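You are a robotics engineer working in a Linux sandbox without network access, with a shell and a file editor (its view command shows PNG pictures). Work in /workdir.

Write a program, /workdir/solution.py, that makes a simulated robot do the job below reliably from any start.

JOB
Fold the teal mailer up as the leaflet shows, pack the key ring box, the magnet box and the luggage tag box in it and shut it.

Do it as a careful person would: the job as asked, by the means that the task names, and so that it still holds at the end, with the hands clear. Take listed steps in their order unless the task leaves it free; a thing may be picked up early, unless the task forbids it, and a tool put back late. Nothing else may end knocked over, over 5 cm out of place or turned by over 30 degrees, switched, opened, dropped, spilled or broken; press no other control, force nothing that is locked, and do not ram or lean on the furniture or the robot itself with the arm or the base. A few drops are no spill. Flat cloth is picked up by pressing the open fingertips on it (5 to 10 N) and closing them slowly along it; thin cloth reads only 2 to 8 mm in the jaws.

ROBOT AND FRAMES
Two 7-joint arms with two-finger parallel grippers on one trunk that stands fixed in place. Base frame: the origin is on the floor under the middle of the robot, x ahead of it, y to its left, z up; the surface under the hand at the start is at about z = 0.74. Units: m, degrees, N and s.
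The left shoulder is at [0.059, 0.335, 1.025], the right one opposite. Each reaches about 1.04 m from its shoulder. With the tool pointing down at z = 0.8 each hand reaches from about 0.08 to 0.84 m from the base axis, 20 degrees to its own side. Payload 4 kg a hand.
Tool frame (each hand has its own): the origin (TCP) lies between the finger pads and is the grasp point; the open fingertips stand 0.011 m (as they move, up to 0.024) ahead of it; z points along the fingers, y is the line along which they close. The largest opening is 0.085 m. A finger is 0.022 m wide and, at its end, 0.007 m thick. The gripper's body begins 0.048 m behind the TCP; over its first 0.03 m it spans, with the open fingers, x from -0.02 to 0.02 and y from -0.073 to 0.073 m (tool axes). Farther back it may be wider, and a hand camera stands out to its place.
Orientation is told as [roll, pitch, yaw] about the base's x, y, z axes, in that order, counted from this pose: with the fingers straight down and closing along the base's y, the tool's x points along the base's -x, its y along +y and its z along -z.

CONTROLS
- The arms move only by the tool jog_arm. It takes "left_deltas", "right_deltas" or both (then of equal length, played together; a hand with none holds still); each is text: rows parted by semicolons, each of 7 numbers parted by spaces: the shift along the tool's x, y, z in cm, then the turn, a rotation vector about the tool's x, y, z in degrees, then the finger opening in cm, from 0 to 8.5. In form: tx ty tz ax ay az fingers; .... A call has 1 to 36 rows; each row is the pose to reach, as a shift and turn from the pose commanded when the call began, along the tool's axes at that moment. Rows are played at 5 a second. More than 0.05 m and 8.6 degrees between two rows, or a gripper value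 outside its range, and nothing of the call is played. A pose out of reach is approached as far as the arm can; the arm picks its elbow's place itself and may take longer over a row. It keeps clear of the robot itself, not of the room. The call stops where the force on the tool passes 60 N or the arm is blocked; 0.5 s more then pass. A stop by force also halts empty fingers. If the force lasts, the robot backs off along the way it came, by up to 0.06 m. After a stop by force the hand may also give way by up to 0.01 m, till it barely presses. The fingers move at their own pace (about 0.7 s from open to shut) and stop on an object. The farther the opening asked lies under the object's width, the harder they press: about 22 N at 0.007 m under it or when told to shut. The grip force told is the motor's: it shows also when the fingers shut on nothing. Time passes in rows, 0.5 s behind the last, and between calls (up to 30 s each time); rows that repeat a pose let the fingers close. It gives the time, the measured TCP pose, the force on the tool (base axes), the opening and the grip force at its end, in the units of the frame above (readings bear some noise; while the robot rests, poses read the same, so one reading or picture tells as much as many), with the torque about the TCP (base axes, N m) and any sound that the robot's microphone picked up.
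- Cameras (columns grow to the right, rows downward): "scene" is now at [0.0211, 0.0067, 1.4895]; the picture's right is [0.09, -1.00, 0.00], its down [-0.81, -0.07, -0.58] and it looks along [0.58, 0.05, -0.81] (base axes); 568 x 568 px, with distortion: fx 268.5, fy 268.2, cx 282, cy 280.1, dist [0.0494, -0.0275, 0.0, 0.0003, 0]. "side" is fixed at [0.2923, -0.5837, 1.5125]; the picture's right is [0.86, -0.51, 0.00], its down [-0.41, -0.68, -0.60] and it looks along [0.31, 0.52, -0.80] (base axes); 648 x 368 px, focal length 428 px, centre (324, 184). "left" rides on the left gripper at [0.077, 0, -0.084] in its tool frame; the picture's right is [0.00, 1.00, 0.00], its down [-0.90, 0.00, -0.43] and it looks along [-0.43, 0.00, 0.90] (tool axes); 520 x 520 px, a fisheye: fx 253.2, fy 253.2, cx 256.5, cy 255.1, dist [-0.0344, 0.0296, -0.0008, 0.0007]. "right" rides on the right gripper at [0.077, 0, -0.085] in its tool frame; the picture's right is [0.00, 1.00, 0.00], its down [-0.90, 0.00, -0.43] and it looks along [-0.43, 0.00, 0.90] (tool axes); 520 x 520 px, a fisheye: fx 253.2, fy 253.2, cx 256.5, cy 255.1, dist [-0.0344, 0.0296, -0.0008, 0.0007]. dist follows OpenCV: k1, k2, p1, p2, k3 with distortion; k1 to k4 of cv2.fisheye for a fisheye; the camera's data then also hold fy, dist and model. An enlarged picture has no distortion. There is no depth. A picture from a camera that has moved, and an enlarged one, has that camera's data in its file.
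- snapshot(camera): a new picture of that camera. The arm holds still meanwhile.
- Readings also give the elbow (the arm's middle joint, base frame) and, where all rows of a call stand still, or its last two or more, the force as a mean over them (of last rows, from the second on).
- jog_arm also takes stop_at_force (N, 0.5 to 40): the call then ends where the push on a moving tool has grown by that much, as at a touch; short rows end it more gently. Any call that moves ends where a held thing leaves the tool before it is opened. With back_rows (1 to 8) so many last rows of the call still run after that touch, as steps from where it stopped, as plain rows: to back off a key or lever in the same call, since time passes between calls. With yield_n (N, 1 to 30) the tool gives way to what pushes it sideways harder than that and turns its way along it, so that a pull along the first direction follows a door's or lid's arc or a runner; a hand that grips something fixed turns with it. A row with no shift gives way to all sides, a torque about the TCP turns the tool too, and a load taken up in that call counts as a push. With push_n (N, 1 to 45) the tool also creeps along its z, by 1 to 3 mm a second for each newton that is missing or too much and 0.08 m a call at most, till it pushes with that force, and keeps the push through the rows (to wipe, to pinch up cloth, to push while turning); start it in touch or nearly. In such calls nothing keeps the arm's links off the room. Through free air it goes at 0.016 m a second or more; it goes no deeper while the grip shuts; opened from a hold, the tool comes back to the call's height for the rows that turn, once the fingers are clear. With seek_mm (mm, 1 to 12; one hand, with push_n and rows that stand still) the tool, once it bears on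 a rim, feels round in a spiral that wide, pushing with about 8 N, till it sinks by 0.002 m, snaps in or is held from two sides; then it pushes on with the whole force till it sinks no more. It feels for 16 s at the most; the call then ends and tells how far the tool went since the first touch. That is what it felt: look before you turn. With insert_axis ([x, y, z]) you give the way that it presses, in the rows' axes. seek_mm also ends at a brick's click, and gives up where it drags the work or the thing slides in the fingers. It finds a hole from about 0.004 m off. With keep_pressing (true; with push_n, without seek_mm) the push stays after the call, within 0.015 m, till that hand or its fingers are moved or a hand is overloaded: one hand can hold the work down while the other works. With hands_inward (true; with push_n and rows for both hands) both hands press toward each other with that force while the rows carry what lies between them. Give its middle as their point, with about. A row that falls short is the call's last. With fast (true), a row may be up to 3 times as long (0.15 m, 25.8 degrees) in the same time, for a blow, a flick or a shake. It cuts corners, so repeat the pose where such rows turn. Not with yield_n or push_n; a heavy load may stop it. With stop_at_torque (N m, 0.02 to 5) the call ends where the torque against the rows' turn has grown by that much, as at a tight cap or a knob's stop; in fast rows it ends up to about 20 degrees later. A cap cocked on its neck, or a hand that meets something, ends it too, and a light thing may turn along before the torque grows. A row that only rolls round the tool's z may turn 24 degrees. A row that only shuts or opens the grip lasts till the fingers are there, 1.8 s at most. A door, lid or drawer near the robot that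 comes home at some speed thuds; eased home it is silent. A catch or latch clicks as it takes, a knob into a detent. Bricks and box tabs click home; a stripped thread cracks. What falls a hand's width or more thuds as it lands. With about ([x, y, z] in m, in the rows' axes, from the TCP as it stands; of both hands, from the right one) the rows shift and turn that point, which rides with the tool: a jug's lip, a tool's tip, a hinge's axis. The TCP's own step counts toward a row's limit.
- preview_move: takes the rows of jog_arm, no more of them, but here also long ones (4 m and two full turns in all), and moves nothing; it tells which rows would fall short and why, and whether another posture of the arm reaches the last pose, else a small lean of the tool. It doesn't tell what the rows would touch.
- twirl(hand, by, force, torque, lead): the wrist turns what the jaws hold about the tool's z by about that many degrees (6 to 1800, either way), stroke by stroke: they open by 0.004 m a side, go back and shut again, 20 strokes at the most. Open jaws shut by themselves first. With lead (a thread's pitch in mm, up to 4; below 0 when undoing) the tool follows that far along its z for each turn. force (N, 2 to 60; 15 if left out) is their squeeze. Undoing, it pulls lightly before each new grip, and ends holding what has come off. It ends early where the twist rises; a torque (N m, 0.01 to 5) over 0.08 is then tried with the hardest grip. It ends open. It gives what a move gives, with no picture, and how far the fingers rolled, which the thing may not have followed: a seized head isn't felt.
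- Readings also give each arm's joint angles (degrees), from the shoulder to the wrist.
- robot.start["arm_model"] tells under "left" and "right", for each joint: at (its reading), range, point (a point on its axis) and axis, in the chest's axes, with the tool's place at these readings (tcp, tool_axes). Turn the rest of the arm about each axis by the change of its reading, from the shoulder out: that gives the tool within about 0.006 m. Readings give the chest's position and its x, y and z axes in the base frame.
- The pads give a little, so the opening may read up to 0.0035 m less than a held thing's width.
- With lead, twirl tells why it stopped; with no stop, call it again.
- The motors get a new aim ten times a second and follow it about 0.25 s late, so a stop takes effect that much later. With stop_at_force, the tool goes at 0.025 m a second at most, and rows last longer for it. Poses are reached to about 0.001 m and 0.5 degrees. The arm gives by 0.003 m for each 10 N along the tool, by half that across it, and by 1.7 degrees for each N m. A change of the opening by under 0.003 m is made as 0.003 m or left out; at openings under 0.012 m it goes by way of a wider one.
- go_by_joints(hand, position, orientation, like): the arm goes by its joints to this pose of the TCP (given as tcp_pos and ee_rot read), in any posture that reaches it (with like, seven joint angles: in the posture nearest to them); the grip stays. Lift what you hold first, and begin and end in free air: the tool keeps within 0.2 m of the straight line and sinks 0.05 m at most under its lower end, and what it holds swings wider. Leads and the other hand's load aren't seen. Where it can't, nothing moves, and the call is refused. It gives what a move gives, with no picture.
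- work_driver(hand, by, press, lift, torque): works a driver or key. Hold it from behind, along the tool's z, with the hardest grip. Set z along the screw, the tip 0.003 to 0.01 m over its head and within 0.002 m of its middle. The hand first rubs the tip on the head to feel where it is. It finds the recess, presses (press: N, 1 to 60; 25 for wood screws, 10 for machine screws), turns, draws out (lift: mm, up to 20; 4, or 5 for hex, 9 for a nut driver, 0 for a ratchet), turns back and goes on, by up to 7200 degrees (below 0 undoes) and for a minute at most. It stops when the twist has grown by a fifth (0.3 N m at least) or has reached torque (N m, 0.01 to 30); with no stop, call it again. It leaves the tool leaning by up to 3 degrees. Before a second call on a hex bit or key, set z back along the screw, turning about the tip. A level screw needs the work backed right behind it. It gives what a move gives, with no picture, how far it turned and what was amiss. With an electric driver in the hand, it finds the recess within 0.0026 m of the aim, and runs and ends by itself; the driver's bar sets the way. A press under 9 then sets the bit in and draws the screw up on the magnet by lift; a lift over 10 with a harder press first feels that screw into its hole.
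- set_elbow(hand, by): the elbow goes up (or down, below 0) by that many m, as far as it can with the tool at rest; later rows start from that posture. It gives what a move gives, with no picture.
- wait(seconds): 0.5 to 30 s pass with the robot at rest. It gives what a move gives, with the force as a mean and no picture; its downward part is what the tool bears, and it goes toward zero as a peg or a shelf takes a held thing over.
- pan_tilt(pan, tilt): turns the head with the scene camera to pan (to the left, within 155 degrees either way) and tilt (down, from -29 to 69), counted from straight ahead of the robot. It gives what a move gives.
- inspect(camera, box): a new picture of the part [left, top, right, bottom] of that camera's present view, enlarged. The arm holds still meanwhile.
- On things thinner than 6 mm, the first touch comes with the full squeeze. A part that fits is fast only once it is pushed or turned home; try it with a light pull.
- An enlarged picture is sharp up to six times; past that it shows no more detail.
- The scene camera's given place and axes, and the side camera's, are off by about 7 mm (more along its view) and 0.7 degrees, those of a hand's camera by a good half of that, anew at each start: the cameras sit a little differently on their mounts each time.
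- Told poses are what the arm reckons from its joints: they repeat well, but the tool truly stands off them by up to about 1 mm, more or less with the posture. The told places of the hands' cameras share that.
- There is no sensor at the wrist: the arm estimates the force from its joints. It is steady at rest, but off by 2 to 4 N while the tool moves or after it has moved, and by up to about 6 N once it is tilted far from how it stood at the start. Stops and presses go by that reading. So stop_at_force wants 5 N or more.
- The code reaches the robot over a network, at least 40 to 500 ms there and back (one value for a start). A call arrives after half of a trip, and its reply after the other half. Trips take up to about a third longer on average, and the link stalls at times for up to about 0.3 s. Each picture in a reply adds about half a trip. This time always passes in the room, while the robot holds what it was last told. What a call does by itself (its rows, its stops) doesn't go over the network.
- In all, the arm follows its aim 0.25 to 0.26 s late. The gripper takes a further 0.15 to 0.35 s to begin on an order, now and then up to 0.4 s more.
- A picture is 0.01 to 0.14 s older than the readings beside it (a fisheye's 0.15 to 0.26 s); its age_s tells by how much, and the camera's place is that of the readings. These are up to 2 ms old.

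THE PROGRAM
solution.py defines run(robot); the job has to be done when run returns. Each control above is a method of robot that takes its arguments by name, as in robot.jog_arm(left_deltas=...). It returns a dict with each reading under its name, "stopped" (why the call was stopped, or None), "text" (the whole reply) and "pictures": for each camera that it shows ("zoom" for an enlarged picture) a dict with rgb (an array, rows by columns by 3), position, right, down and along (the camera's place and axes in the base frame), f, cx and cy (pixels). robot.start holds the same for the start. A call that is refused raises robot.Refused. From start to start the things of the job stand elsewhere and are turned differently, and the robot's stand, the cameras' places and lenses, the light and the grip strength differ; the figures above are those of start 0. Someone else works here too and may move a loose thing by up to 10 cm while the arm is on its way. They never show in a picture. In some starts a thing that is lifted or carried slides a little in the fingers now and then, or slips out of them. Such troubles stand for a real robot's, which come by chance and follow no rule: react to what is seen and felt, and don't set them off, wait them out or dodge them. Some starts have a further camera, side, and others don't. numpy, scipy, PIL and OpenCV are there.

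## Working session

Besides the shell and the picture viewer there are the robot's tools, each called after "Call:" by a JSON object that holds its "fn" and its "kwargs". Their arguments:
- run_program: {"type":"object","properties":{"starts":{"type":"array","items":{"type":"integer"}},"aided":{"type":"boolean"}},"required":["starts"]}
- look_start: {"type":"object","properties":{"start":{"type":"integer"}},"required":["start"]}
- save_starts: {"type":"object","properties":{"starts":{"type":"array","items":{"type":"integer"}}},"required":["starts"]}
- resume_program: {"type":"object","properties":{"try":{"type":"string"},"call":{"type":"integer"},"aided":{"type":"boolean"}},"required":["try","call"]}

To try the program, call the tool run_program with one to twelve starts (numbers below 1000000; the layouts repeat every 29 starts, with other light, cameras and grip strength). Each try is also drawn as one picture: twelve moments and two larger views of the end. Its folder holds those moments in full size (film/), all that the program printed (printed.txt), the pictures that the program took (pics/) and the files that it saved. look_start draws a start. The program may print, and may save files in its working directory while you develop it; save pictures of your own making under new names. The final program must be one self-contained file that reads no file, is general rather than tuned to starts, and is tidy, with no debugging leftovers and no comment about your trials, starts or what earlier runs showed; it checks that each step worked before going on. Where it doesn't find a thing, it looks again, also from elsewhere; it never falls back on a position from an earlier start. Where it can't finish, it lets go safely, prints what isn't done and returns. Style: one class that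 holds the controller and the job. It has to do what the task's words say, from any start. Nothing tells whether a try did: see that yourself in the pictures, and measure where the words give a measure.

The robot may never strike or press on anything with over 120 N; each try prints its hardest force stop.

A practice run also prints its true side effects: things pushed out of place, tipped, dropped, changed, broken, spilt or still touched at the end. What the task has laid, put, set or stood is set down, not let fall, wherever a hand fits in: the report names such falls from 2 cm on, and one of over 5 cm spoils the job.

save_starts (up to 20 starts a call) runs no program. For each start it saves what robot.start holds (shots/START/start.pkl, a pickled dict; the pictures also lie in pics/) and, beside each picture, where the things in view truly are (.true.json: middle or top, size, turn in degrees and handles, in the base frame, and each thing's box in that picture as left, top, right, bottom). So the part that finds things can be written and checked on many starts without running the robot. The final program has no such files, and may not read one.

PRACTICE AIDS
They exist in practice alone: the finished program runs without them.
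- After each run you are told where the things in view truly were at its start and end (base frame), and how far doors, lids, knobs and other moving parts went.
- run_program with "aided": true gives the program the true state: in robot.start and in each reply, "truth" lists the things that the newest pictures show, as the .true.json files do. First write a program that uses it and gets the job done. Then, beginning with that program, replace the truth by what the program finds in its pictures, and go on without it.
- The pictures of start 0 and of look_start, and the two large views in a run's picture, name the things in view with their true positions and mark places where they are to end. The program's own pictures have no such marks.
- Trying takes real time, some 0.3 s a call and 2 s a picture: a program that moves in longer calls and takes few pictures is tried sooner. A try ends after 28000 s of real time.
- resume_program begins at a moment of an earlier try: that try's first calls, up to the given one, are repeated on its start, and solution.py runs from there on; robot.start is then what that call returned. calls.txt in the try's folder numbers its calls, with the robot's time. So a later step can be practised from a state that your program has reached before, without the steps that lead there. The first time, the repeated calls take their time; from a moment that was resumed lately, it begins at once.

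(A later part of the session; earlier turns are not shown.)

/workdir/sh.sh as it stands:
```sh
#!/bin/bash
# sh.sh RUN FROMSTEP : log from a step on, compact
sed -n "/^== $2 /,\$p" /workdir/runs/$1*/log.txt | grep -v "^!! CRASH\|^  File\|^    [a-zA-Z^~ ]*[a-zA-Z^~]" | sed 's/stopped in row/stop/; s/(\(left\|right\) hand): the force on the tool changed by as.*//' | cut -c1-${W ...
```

View /workdir/m.png

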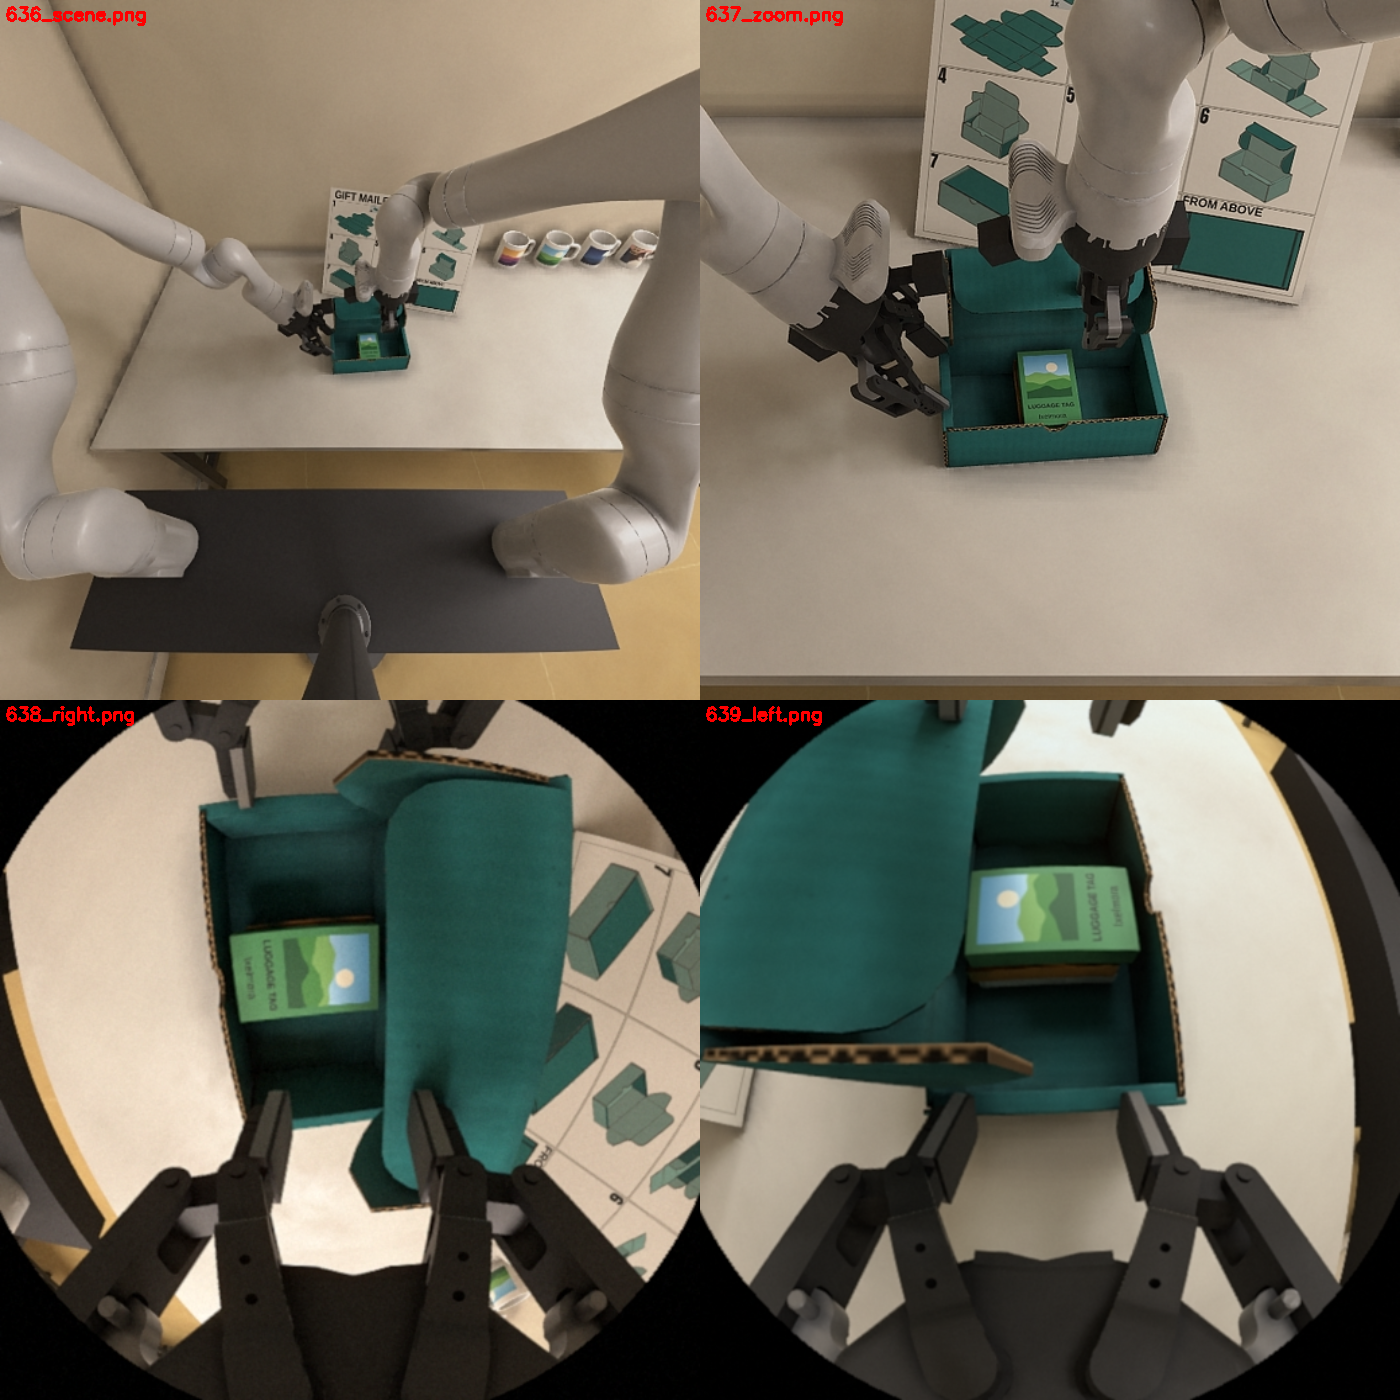

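```bash
cd /workdir && python3 - <<'E'
import glob,cv2,numpy as np
fs=sorted(glob.glob('runs/061_start25/pics/*.png'))[-56:-32]
ims=[]
for f in fs[:24]:
    im=cv2.resize(cv2.imread(f),(300,300)); cv2.putText(im,f.split('/')[-1],(5,20),0,0.6,(0,0,255),2); ims.append(im)
cv2.imwrite('m.png',np.vstack([np.hstack(ims[i:i+6]) for i in range(0,24,6)]))
E
ls runs/059_*/state_28.pkl; ./sh.sh 059_start41 27 | cut -c1-220
```

```text
runs/059_start32/state_28.pkl
runs/059_start33/state_28.pkl
runs/059_start34/state_28.pkl
runs/059_start35/state_28.pkl
runs/059_start36/state_28.pkl
runs/059_start38/state_28.pkl
runs/059_start39/state_28.pkl
runs/059_start40/state_28.pkl
runs/059_start43/state_28.pkl
runs/059_start44/state_28.pkl
runs/059_start45/state_28.pkl
```

View /workdir/m.png

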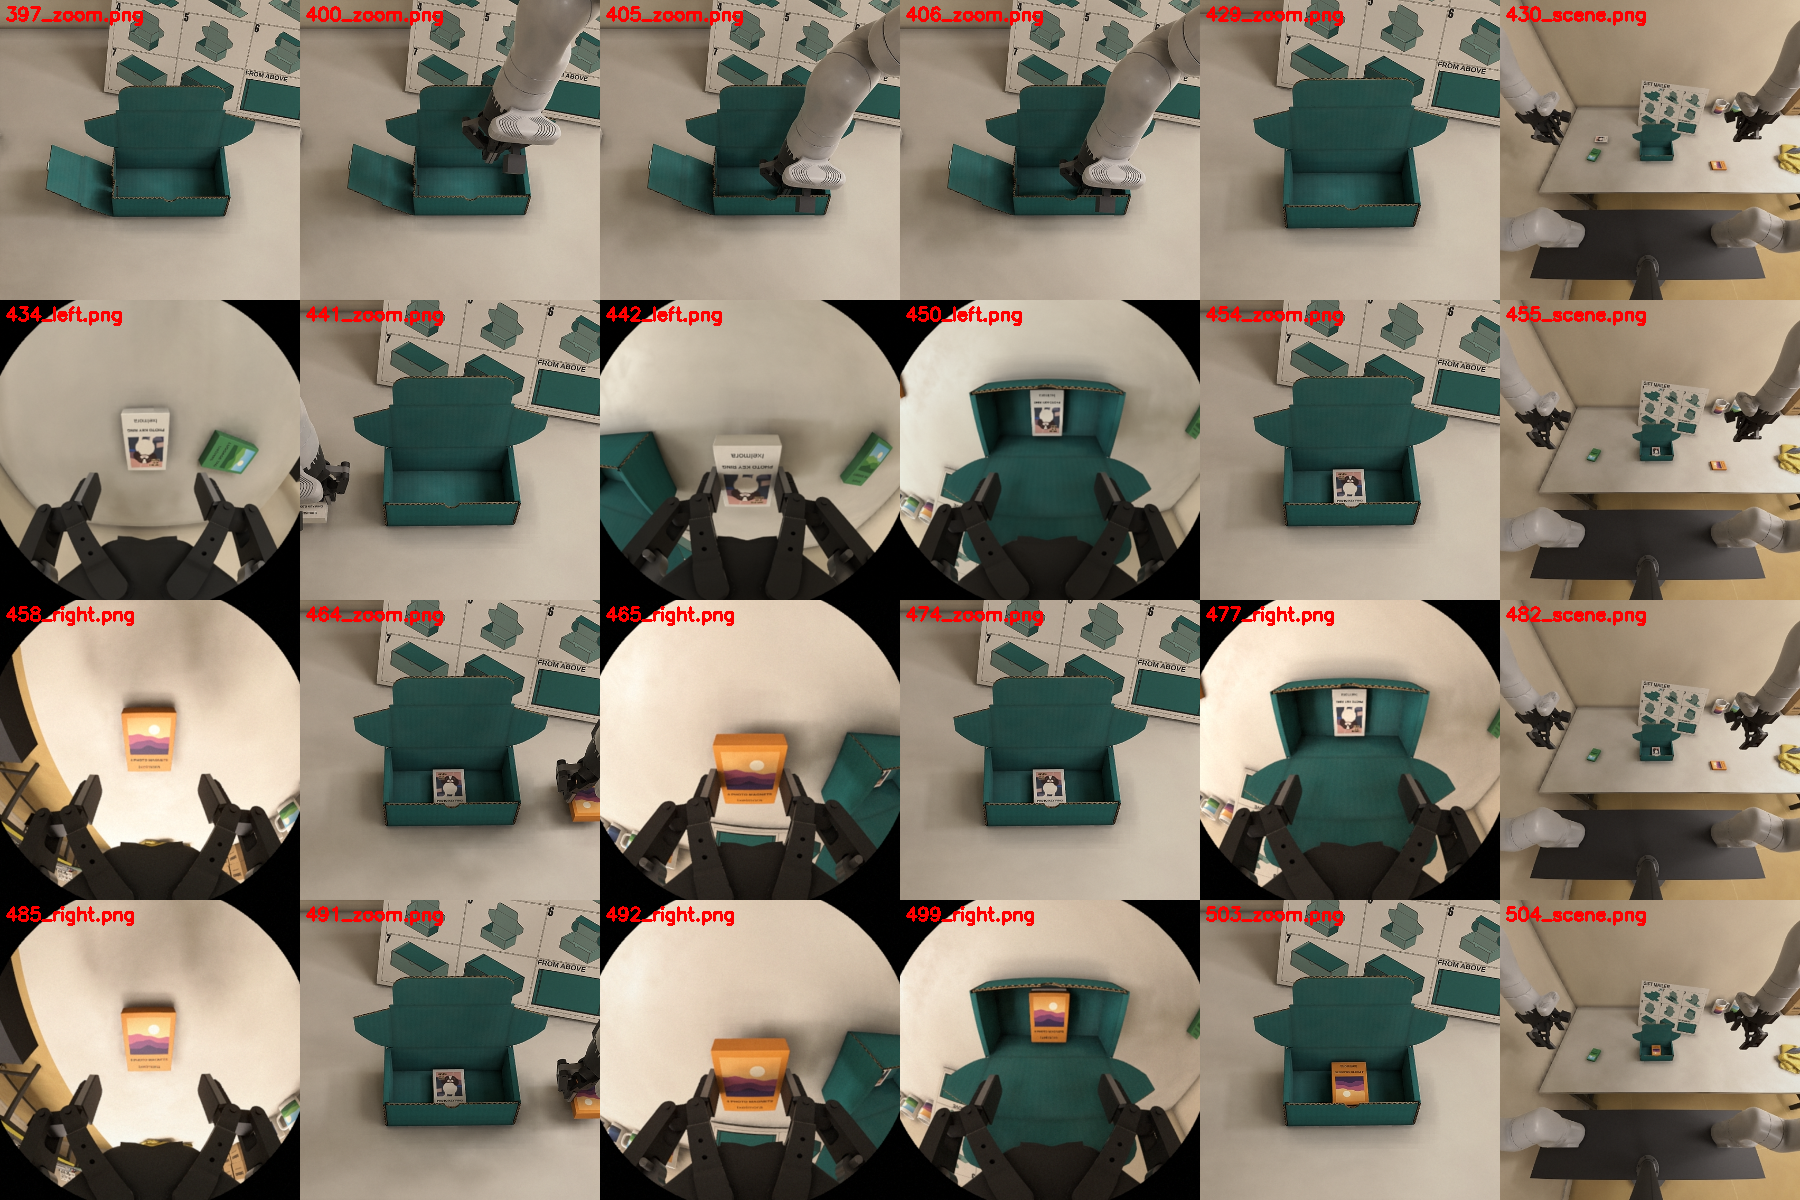

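```bash
cd /workdir && cp -r src src_v6 && ./sh.sh 059_start32 27 | cut -c1-220; python3 mk.py trust=0 stop="set the"; sed -n 1,200p src/2_see.py
```

```text
== 27 fold the flap (call 493)
 look 494 x1 [499. -48. -90.] err [-0.   0.2  0.3] q 0.98 {} tilt 0 | bw=90 fw=90 lbe=89 lfe=89 liw=85 low=90 lwt=94 lw=90 rbe=89 rfe=89 riw=86 row=90 rwt=94 rw=89
   495 jog left tip [-169.9   -0.1  149.8] F [ 1.3 -2.5  2.1] w 59.5 q [-19  36 -32 104 -25  43 100]  
   496 jog left tip [-128.8    0.2  117.5] F [ 1.2 -1.2  2.4] w 59.5 q [-13  40 -32 104 -25  36  99]  
 look 497 x1 [499. -48. -90.] err [0.3 0.2 0.3] q 0.98 {} tilt 0 | bw=90 fw=90 lbe=89 lfe=89 liw=85 low=90 lwt=94 lw=90 rbe=89 rfe=89 riw=86 row=90 rwt=94 rw=89
   498 jog left tip [-101.4   -0.2   69. ] F [ 0.3 -2.4  1.9] w 59.5 q [-10  46 -32 105 -25  28  99]  
   499 jog left tip [-101.6    0.2   62.8] F [-0.8 -2.2  3.2] w 60.0 q [-10  47 -33 106 -25  26 100] stop 7 
   500 jog left tip [-100.9    1.1   61.9] F [-2.1  0.3 24.9] w 61.2 q [-11  48 -34 105 -25  26 101]  
 look 501 x1 [499. -48. -90.] err [-0.5 -0.3  0.6] q 0.98 {} tilt 0 | bw=90 fw=90 lbe=90 lfe=90 liw=85 low=90 lwt=94 lw=90 rbe=89 rfe=89 riw=86 row=90 rwt=94 rw=89
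 look 502 x1 [499. -48. -90.] err [-0.5 -0.4  0.6] q 0.98 {'l': (-1, 0), 'f': (2, 0)} tilt 0 | bw=90 fw=90 lbe=90 lfe=90 liw=85 low=90 lwt=94 lw=90 rbe=89 rfe=89 riw=86 row=90 rwt=94 rw=89
   503 jog right tip [ 19.3  50.5 183.6] F [-0.1  1.7 -1.8] w 44.9 q [ 16  40 -23  70  15  73  52]  
   504 jog right tip [ 19.6  50.2 183.5] F [-0.5  0.8 -3.4] w 2.9 q [ 16  40 -23  70  15  73  52]  
   505 jog right tip [ 17.7 102.8 140.9] F [-3.6  1.5  3.1] w 3.1 q [  64   68   17  124  126   84 -108]  
   507 jog right tip [ 18.5  58.4 170.2] F [-0.1  2.4 -4.5] w 2.9 q [ 63  38  14 130 125  51 -84]  
   508 jog right tip [199.3 -19.9 260. ] F [-0.6  2.4 -2.1] w 44.9 q [  0  19 -14  89   5  73  75]  
   509 go_ right tip [ 290.8 -151.6  317.9] F [ 1.1  0.5 -3.8] w 44.9 q [-20  -2 -16 102  -1  80  94]  
 look 510 x1 [501. -49. -89.] err [-0.7 -0.4  0.3] q 0.97 {'l': (-13, -14), 'f': (76, 77)} tilt 0 | bw=90 f=77 fw=90 lbe=90 lfe=90 liw=85 low=90 lwt=94 lw=90 l=-14 rbe=89 rfe=89 riw=86 row=90 rwt=94 r
== 28 shut the lid (call 510)
 look 511 x1 [501. -49. -89.] err [-0.7 -0.3  0.3] q 0.97 {} tilt 0 | bw=90 f=77 fw=90 lbe=90 lfe=90 liw=85 low=90 lwt=94 lw=90 l=-14 rbe=89 rfe=89 riw=86 row=90 rwt=94 rw=88
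   512 jog right tip [ 24.1  50.1 229.7] F [-0.8  0.9 -4.6] w 44.9 q [ 19  26 -22  90  27  53  40]  
   513 jog right tip [ 25.    7.9 137. ] F [-0.8  2.6 -0.9] w 45.1 q [ 18  33 -23  95  24  48  40]  
   514 jog right tip [ 24.8 -22.1  79.6] F [ 1.1  1.1 -2.5] w 46.1 q [ 42  30   1 117  47  20   8]  
   515 jog right tip [ 24.6 -52.   73.7] F [ 2.  -1.6 -0.9] w 45.1 q [ 16  39 -27  99  23  47  38]  
   516 jog right tip [ 24.6 -51.   61.7] F [-1.8  1.3  1.4] w 45.1 q [ 16  40 -26 100  23  45  38] stop 10 
   517 jog right tip [ 24.5 -47.1  59.4] F [ 2.  -0.7 11.9] w 46.3 q [ 16  40 -25 101  24  44  37]  
   518 jog right tip [ 24.4 -47.9 231.2] F [-0.3  0.1 -2.4] w 44.9 q [ 12  28 -32  85  15  72  45]  
   519 go_ right tip [ 287.  -156.8  317.7] F [-1.7  1.7 -2.5] w 44.9 q [-23  -2 -19 102  -1  80  93]  
   520 jog left tip [-102.3    0.8  131.7] F [ 2.5 -2.3  3.2] w 59.5 q [-10  39 -33 103 -24  36  94] stop 3 (left hand): the held thing left the tool; the comman 
   521 jog left tip [-101.9    1.3  245.2] F [ 0.9 -2.1  2.2] w 59.5 q [-12  29 -34  94 -24  52  86]  
   522 go_ left tip [-392.9 -141.4  321.2] F [ 0.2 -1.1  1.9] w 59.5 q [-26  -2 -23 102  -1  80  94]  
   523 jog right tip [220.    0.5  50.4] F [-1.1  1.7 -3.1] w 0.0 q [-36  53 -24  98 -30  52 133]  
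 look 525 x1 [500. -50. -89.] err [-0.6  1.   0. ] q 0.98 {} tilt 0 | bw=91 f=88 fw=89 lbe=90 lfe=90 liw=85 low=90 lwt=94 lw=90 l=91 rbe=89 rfe=89 riw=86 row=90 rwt=94 rw=89
   527 jog right tip [220.1   1.8 243.4] F [-2.5  2.4 -4.8] w 0.0 q [-38  34 -27  90 -30  74 117]  
   528 go_ right tip [ 288.3 -155.3  315.7] F [-0.2  0.1 -3.4] w 0.0 q [-28  -2 -24 102  -1  80  94]  
 note shut lid 93.0
 note shut flap 90.0
END bw=91 f=88 fw=89 lbe=90 lfe=90 liw=85 low=90 lwt=94 lw=90 l=91 rbe=89 rfe=89 riw=86 row=90 rwt=94 rw=89 {'krb': [-1, 5, 11, 0, 0], 'mb': [0, 6, 27, 0, 0], 'ltb': [-1, 4, 43, 0, 0]} sim 1275 s real

    # ------------------------------------------------------------------ pictures

    def prepare(self, picture, camera):
        """A picture with its camera's data and the channels that the eyes work on.

        'rgb' is balanced so that the table is white. 'evidence' is 1 on faces of the card, -1 off them
        and 0 where an arm or the leaflet's teal print leaves it open.
        """
        rgb = cv2.GaussianBlur(np.float32(picture['rgb']), (0, 0), 0.7)
        view = dict(picture, camera=camera, rgb=rgb, position=1000 * np.array(picture['position']),
                    axes=np.array([picture['right'], picture['down'], picture['along']]))
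        if camera not in self.whites:
            patch = self.from_above(view, 'rgb', np.arange(370, 620, 10), np.arange(-450, 450, 10)).reshape(-1, 3)
            self.whites[camera] = np.median(patch[patch[:, 0] >= np.nanmedian(patch[:, 0])], axis=0)
        rgb /= self.whites[camera]
        teal = (rgb[..., 1] + rgb[..., 2]) / 2 - rgb[..., 0]
        is_teal = rgb[..., 1:].min(2) > 1.35 * rgb[..., 0] + 0.01
        arms, prints = np.zeros((2, *teal.shape), np.uint8)
        if camera == 'scene':
            balls = self.arm_balls()
            depths = np.maximum((balls[:, :3] - view['position']) @ view['axes'][2], 50)
            for pixel, radius in zip(self.project(view, balls[:, :3]), 1.1 * view['f'] * balls[:, 3] / depths):
                cv2.circle(arms, [int(v) for v in pixel], int(radius), 1, -1)
            for outline in self.prints:
                cv2.fillPoly(prints, [np.int32(self.project(view, outline))], 1)
        unbroken = teal / np.maximum(cv2.morphologyEx(teal, cv2.MORPH_CLOSE, np.ones((7, 7), np.uint8)), 0.01)
        evidence = np.where(is_teal, np.clip((unbroken - 0.65) / 0.2, -1, 1), -1)
        evidence[np.where(evidence > 0, prints, arms) > 0] = 0
        return dict(view, teal=teal, is_teal=np.float32(is_teal), evidence=np.float32(evidence), arms=np.float32(arms))

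    def arm_balls(self):
        """Balls (middle and radius) that cover both forearms and hands."""
        balls = []
        for hand in HANDS:
            place, axes, opening = self.measured(hand)
            tool = [(0, 0, z, 46) for z in range(-90, -320, -20)] + [(80, 0, -103, 28), (-42, 0, -104, 28)]
            for sign in (-1, 1):
                tool += [(55, 25 * sign, -157, 32), (0, 42 * sign, -70, 32), (0, sign * (opening / 2 + 14), -35, 27),
                         (0, sign * (opening / 2 + 5), -8, 18), (0, sign * (opening / 2 + 3), 12, 15)]
            balls += [(*(place + axes @ ball[:3]), ball[3]) for ball in tool]
            elbow = 1000 * np.array(self.reading[hand + '_elbow'])
            balls += [(*middle, 55) for middle in np.linspace(place - 310 * axes[:, 2], elbow, 14)]
        return np.array(balls)

    def eye(self, view):
        return view['position'] + self.mounts[view['camera']][:3] @ view['axes']

    def project(self, view, points):
        """The pixels at which a view shows points of the base frame."""
        local = (points - self.eye(view)) @ view['axes'].T @ turn(*self.mounts[view['camera']][3:])
        across, depth, k = local[..., :2], local[..., 2:], view.get('dist')
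        radius = np.linalg.norm(across, axis=-1, keepdims=True) + 1e-9
        if k is not None and view['model'] == 'fisheye':
            angle = np.arctan2(radius, depth)
            reach = angle * np.polyval([*k[::-1], 1], angle ** 2)
        else:
            reach = np.minimum(radius / np.maximum(depth, 1), 2.0)
            if k is not None:
                reach = reach * np.polyval([k[4], k[1], k[0], 1], reach ** 2)
        return across / radius * reach * [view['f'], view.get('fy', view['f'])] + [view['cx'], view['cy']]

    @staticmethod
    def sample(image, pixels):
        """The image's values at an array of pixels; NaN outside the picture."""
        grid = pixels.reshape(-1, pixels.shape[-2], 2).astype(np.float32)
        values = cv2.remap(image, grid, None, cv2.INTER_LINEAR, borderValue=(np.nan,) * 3)
        return values.reshape(pixels.shape[:-1] + image.shape[2:])

    def from_above(self, view, channel, xs, ys, height=0):
        """A channel laid out on a level plane; the rows follow xs and the columns ys."""
        grid = np.stack(np.broadcast_arrays(xs[:, None], ys[None], TABLE + height), -1)
        return self.sample(view[channel], self.project(view, grid))

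    def snapshot(self, camera):
        return self.prepare(self.robot.snapshot(camera=camera)['pictures'][camera], camera)

    def close_up(self, points, margin=25):
        """An enlarged picture of the head camera that holds these points."""
        pixels = self.project(self.overview, points)
        rows, columns = self.overview['teal'].shape
        half = min(np.ptp(pixels, axis=0).max() / 2 + margin, rows / 2 - 1)
        middle = np.clip((pixels.min(0) + pixels.max(0)) / 2, half, [columns - 1 - half, rows - 1 - half])
        box = [int(v) for v in (*(middle - half), *(middle + half))]
        return self.prepare(self.robot.inspect(camera='scene', box=box)['pictures']['zoom'], 'scene')

    # ------------------------------------------------------------------ the mailer's model

    def build_model(self):
        """The panels, a map of the flat blank and points along every panel's rim."""
        self.panels = dict(MIDDLE_PANELS)
        for side, sign in SIDE.items():
            for name, (parent, pivot, axis, outline) in RIGHT_PANELS.items():
                self.panels[f'{side} {name}'] = (
                    f'{side} {parent}' if parent in RIGHT_PANELS else parent, (sign * pivot[0], 0), (0, sign * axis[1]),
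                    [(sign * x, y) for x, y in outline][::sign])
        self.folds = dict.fromkeys(self.panels, 0.0)
        self.chart = np.zeros((600, 600), np.uint8)
        rim = []
        for index, (_, _, _, outline) in enumerate(self.panels.values()):
            corners = np.array(outline, float)
            cv2.fillPoly(self.chart, [np.int32(16 * (corners + 300))], index + 1, shift=4)
            for a, b in zip(corners, np.roll(corners, -1, 0)):
                count, along = int(np.linalg.norm(b - a) / 5), unit(b - a)
                rim += [(index, *(a + (b - a) * (k + 0.5) / count), along[1], -along[0]) for k in range(count)]
        rim = np.array(rim)
        self.rim_panel = rim[:, 0].astype(int)
        self.rim_points = np.c_[rim[:, 1:3], np.full(len(rim), 1.5)]
        self.rim_outward = np.c_[rim[:, 3:], np.zeros(len(rim))]
        self.rim_is_cut = self.charted(self.rim_points + 1.5 * self.rim_outward) == 0

    def charted(self, points):
        """The number of the panel at each point of the flat blank; 0 beside it."""
        cells = np.clip(np.round(points[..., :2]) + 300, 0, 599).astype(int)
        return self.chart[cells[..., 1], cells[..., 0]]

    @property
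    def axes(self):
        return turn(z=self.place[2])

    def point(self, x, y, z):
        """A point of the mailer's frame in the base frame."""
        return np.array([*self.place[:2], TABLE]) + self.axes @ [x, y, z]

    def local(self, points):
        return (points - self.point(0, 0, 0)) @ self.axes

    def frames(self):
        """Each panel's rotation and shift from the flat blank to the base frame.

        A back crease below zero stands for the blank that has rocked onto its back wall and lifts its floor.
        """
        frames, back = {None: (self.axes, self.point(0, 0, 0))}, self.folds['back wall']
        folds = {**self.folds, 'floor': max(-back, 0), 'back wall': abs(back)}
        for name, (parent, pivot, axis, _) in self.panels.items():
            fold, pivot = turn(*np.multiply(axis, folds[name])), np.array([*pivot, 1.5])
            rotation, shift = frames[parent]
            frames[name] = rotation @ fold, shift + rotation @ (pivot - fold @ pivot)
        return [np.array([frames[name][part] for name in self.panels]) for part in (0, 1)]

    def rim(self, eye):
        """The rim points on the faces turned to the eye, with their outward and facing directions."""
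        rotations, shifts = (part[self.rim_panel] for part in self.frames())
        points = np.einsum('nij,nj->ni', rotations, self.rim_points) + shifts
        facing = rotations[:, :, 2] * np.sign(np.sum(rotations[:, :, 2] * (eye - points), 1, keepdims=True))
        return points + 1.5 * facing, np.einsum('nij,nj->ni', rotations, self.rim_outward), facing

    def card_ahead(self, eye, points):
        """How far before each point (behind it, if negative) the line of sight first meets card."""
        rays, first = unit(points - eye), np.full(len(points), 1e6)
        for index, (rotation, shift) in enumerate(zip(*self.frames())):
            start, way = (eye - shift) @ rotation, rays @ rotation
            length = (1.5 - start[2]) / (way[:, 2] + 1e-9)
            hit = (self.charted(start + length[:, None] * way) == index + 1) & (length > 0)
            first[hit] = np.minimum(first, length)[hit]
        return np.linalg.norm(points - eye, axis=1) - first

    def contour(self, view):
        """Where teal should end in this view: rim indices, pixels and outward directions."""
        eye = self.eye(view)
        points, outward, facing = self.rim(eye)
        sight = unit(eye - points)
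        slant = np.sum(sight * facing, 1, keepdims=True)
        along = np.cross(outward, facing)
        away = np.cross(sight, along)
        away = unit(away * np.sign(np.sum(away * outward, 1, keepdims=True)))
        shown = (self.card_ahead(eye, points - 3 * outward) < 0) & (self.card_ahead(eye, points + 2 * away) < 4)
        clear = self.card_ahead(eye, points + 4 * away) < -1e4
        cut_shows = self.rim_is_cut & (np.sum(sight * outward, 1) > 0.35)
        chosen = np.flatnonzero(shown & (clear | cut_shows) & (slant[:, 0] > 0.08))
        pixels = self.project(view, points[chosen])
        tangents = unit(self.project(view, (points + along)[chosen]) - pixels)
        normals = tangents[:, ::-1] * [1, -1]
        normals *= np.sign(np.sum(normals * (self.project(view, (points + away)[chosen]) - pixels), 1, keepdims=True))
        return chosen, pixels, normals

    def find_edges(self, image, pixels, normals, reach):
        """The offset along each normal at which the image falls most steeply, and that fall."""
        offsets = np.arange(-reach - 1, reach + 1.1, 0.5)
        line = pixels[:, None] + offsets[:, None] * normals[:, None]
        beside = normals[:, None, ::-1] * [1, -1]
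        profile = sum(self.sample(image, line + k * beside) for k in (-1.5, 0, 1.5)) / 3
        fall = np.nan_to_num(profile[:, :-4] - profile[:, 4:])
        offsets = offsets[2:-2]
        best = np.argmax(fall * np.exp(-0.5 * (offsets / reach) ** 2), 1)
        rows, inner = np.arange(len(best)), np.clip(best, 1, len(offsets) - 2)
        before, peak, after = (fall[rows, inner + k] for k in (-1, 0, 1))
        shift = np.clip((after - before) / np.maximum(4 * peak - 2 * before - 2 * after, 1e-6), -1, 1)
        return offsets[inner] + shift / 2, peak

    def fit(self, views, creases=(), cameras=(), reaches=(10, 5, 2.5)):
        """Moves the model (and the cameras' mounts) until its contour lies on the pictures' edges."""
        def assign(values):
            self.place = values[:3].copy()
            self.folds.update(zip(creases, values[3:]))
            self.mounts.update(zip(cameras, values[3 + len(creases):].reshape(-1, 6).copy()))

        def misses(values):
            assign(values)
            gaps = [np.sum((self.project(view, self.rim(self.eye(view))[0][chosen]) - pixels) * normals, 1)
```

Call:
{"fn": "run_program", "kwargs": {"starts": [25], "aided": true}}

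```text
start 25: the program ran to its end; ended at 57 s after 36 calls; force stops 0; side effects: none; picture: runs/063_start25/film.png
truly, at the start (base frame, m): teal mailer middle [0.337, 0.0, 0.741], turned -97.0 degrees; key ring box middle [0.573, 0.168, 0.748], turned -6.0 degrees; teal mailer inside top [0.341, -0.001, 0.743], turned -97.0 degrees; magnet box middle [0.389, -0.388, 0.748], turned 44.0 degrees; luggage tag box middle [0.48, 0.339, 0.748], turned 74.0 degrees; teal mailer right back ear middle [0.404, -0.127, 0.741], turned to 0.0 degrees (shut 90.0, open 0.0); teal mailer right lid wing middle [0.487, -0.129, 0.741], turned to 0.0 degrees (shut 90.0, open 0.0); teal mailer left inner wall middle [0.36, 0.197, 0.741], turned to -0.0 degrees (shut 90.0, open 0.0); teal mailer back wall middle [0.419, -0.01, 0.741], turned to -0.0 degrees (shut 90.0, open 0.0); teal mailer lid middle [0.5, -0.02, 0.741], turned to -0.0 degrees (shut 90.0, open 0.0); teal mailer right outer wall middle [0.321, -0.129, 0.741], turned to -0.0 degrees (shut 90.0, open 0.0); teal mailer right wall top middle [0.317, -0.164, 0.741], turned to -0.0 degrees (shut 90.0, open 0.0); teal mailer left wall top middle [0.356, 0.163, 0.741], turned to -0.0 degrees (shut 90.0, open 0.0); teal mailer right inner wall middle [0.313, -0.198, 0.741], turned to -0.0 degrees (shut 90.0, open 0.0); teal mailer left back ear middle [0.431, 0.107, 0.741], turned to 0.0 degrees (shut 90.0, open 0.0); teal mailer tuck flap middle [0.577, -0.029, 0.741], turned to -0.0 degrees (shut 90.0, open 0.0)
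truly, at the end (base frame, m): teal mailer middle [0.337, 0.0, 0.741], turned -97.0 degrees; key ring box middle [0.573, 0.168, 0.748], turned -6.0 degrees; teal mailer inside top [0.341, -0.001, 0.743], turned -97.0 degrees; magnet box middle [0.389, -0.388, 0.748], turned 44.0 degrees; luggage tag box middle [0.48, 0.339, 0.748], turned 74.0 degrees; teal mailer left inner wall middle [0.36, 0.197, 0.741], turned to -0.0 degrees (shut 90.0, open 0.0); teal mailer right inner wall middle [0.313, -0.198, 0.741], turned to -0.0 degrees (shut 90.0, open 0.0); teal mailer left wall top middle [0.356, 0.163, 0.741], turned to -0.0 degrees (shut 90.0, open 0.0); teal mailer right wall top middle [0.317, -0.164, 0.741], turned to -0.0 degrees (shut 90.0, open 0.0); teal mailer left outer wall middle [0.352, 0.129, 0.741], turned to -0.0 degrees (shut 90.0, open 0.0); teal mailer right outer wall middle [0.321, -0.129, 0.741], turned to -0.0 degrees (shut 90.0, open 0.0); teal mailer right back ear middle [0.404, -0.127, 0.741], turned to 0.0 degrees (shut 90.0, open 0.0); teal mailer left front ear middle [0.269, 0.126, 0.741], turned to -0.0 degrees (shut 90.0, open 0.0); teal mailer left back ear middle [0.431, 0.107, 0.741], turned to 0.0 degrees (shut 90.0, open 0.0); teal mailer right lid wing middle [0.487, -0.129, 0.741], turned to 0.0 degrees (shut 90.0, open 0.0); teal mailer right front ear middle [0.242, -0.108, 0.741], turned to -0.0 degrees (shut 90.0, open 0.0)
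truly, parts that move: teal mailer right back ear turns from 90 (shut) to 0 (open) degrees: 0 at the start, 0 to 0 on the way, 0 at the end; teal mailer right lid wing turns from 90 (shut) to 0 (open) degrees: 0 at the start, 0 to 0 on the way, 0 at the end; teal mailer left inner wall turns from 90 (shut) to 0 (open) degrees: -0 at the start, -0 to -0 on the way, -0 at the end; teal mailer back wall turns from 90 (shut) to 0 (open) degrees: -0 at the start, -0 to -0 on the way, -0 at the end; teal mailer lid turns from 90 (shut) to 0 (open) degrees: -0 at the start, -0 to -0 on the way, -0 at the end; teal mailer right outer wall turns from 90 (shut) to 0 (open) degrees: -0 at the start, -0 to -0 on the way, -0 at the end; teal mailer right wall top turns from 90 (shut) to 0 (open) degrees: -0 at the start, -0 to -0 on the way, -0 at the end; teal mailer left wall top turns from 90 (shut) to 0 (open) degrees: -0 at the start, -0 to -0 on the way, -0 at the end
```

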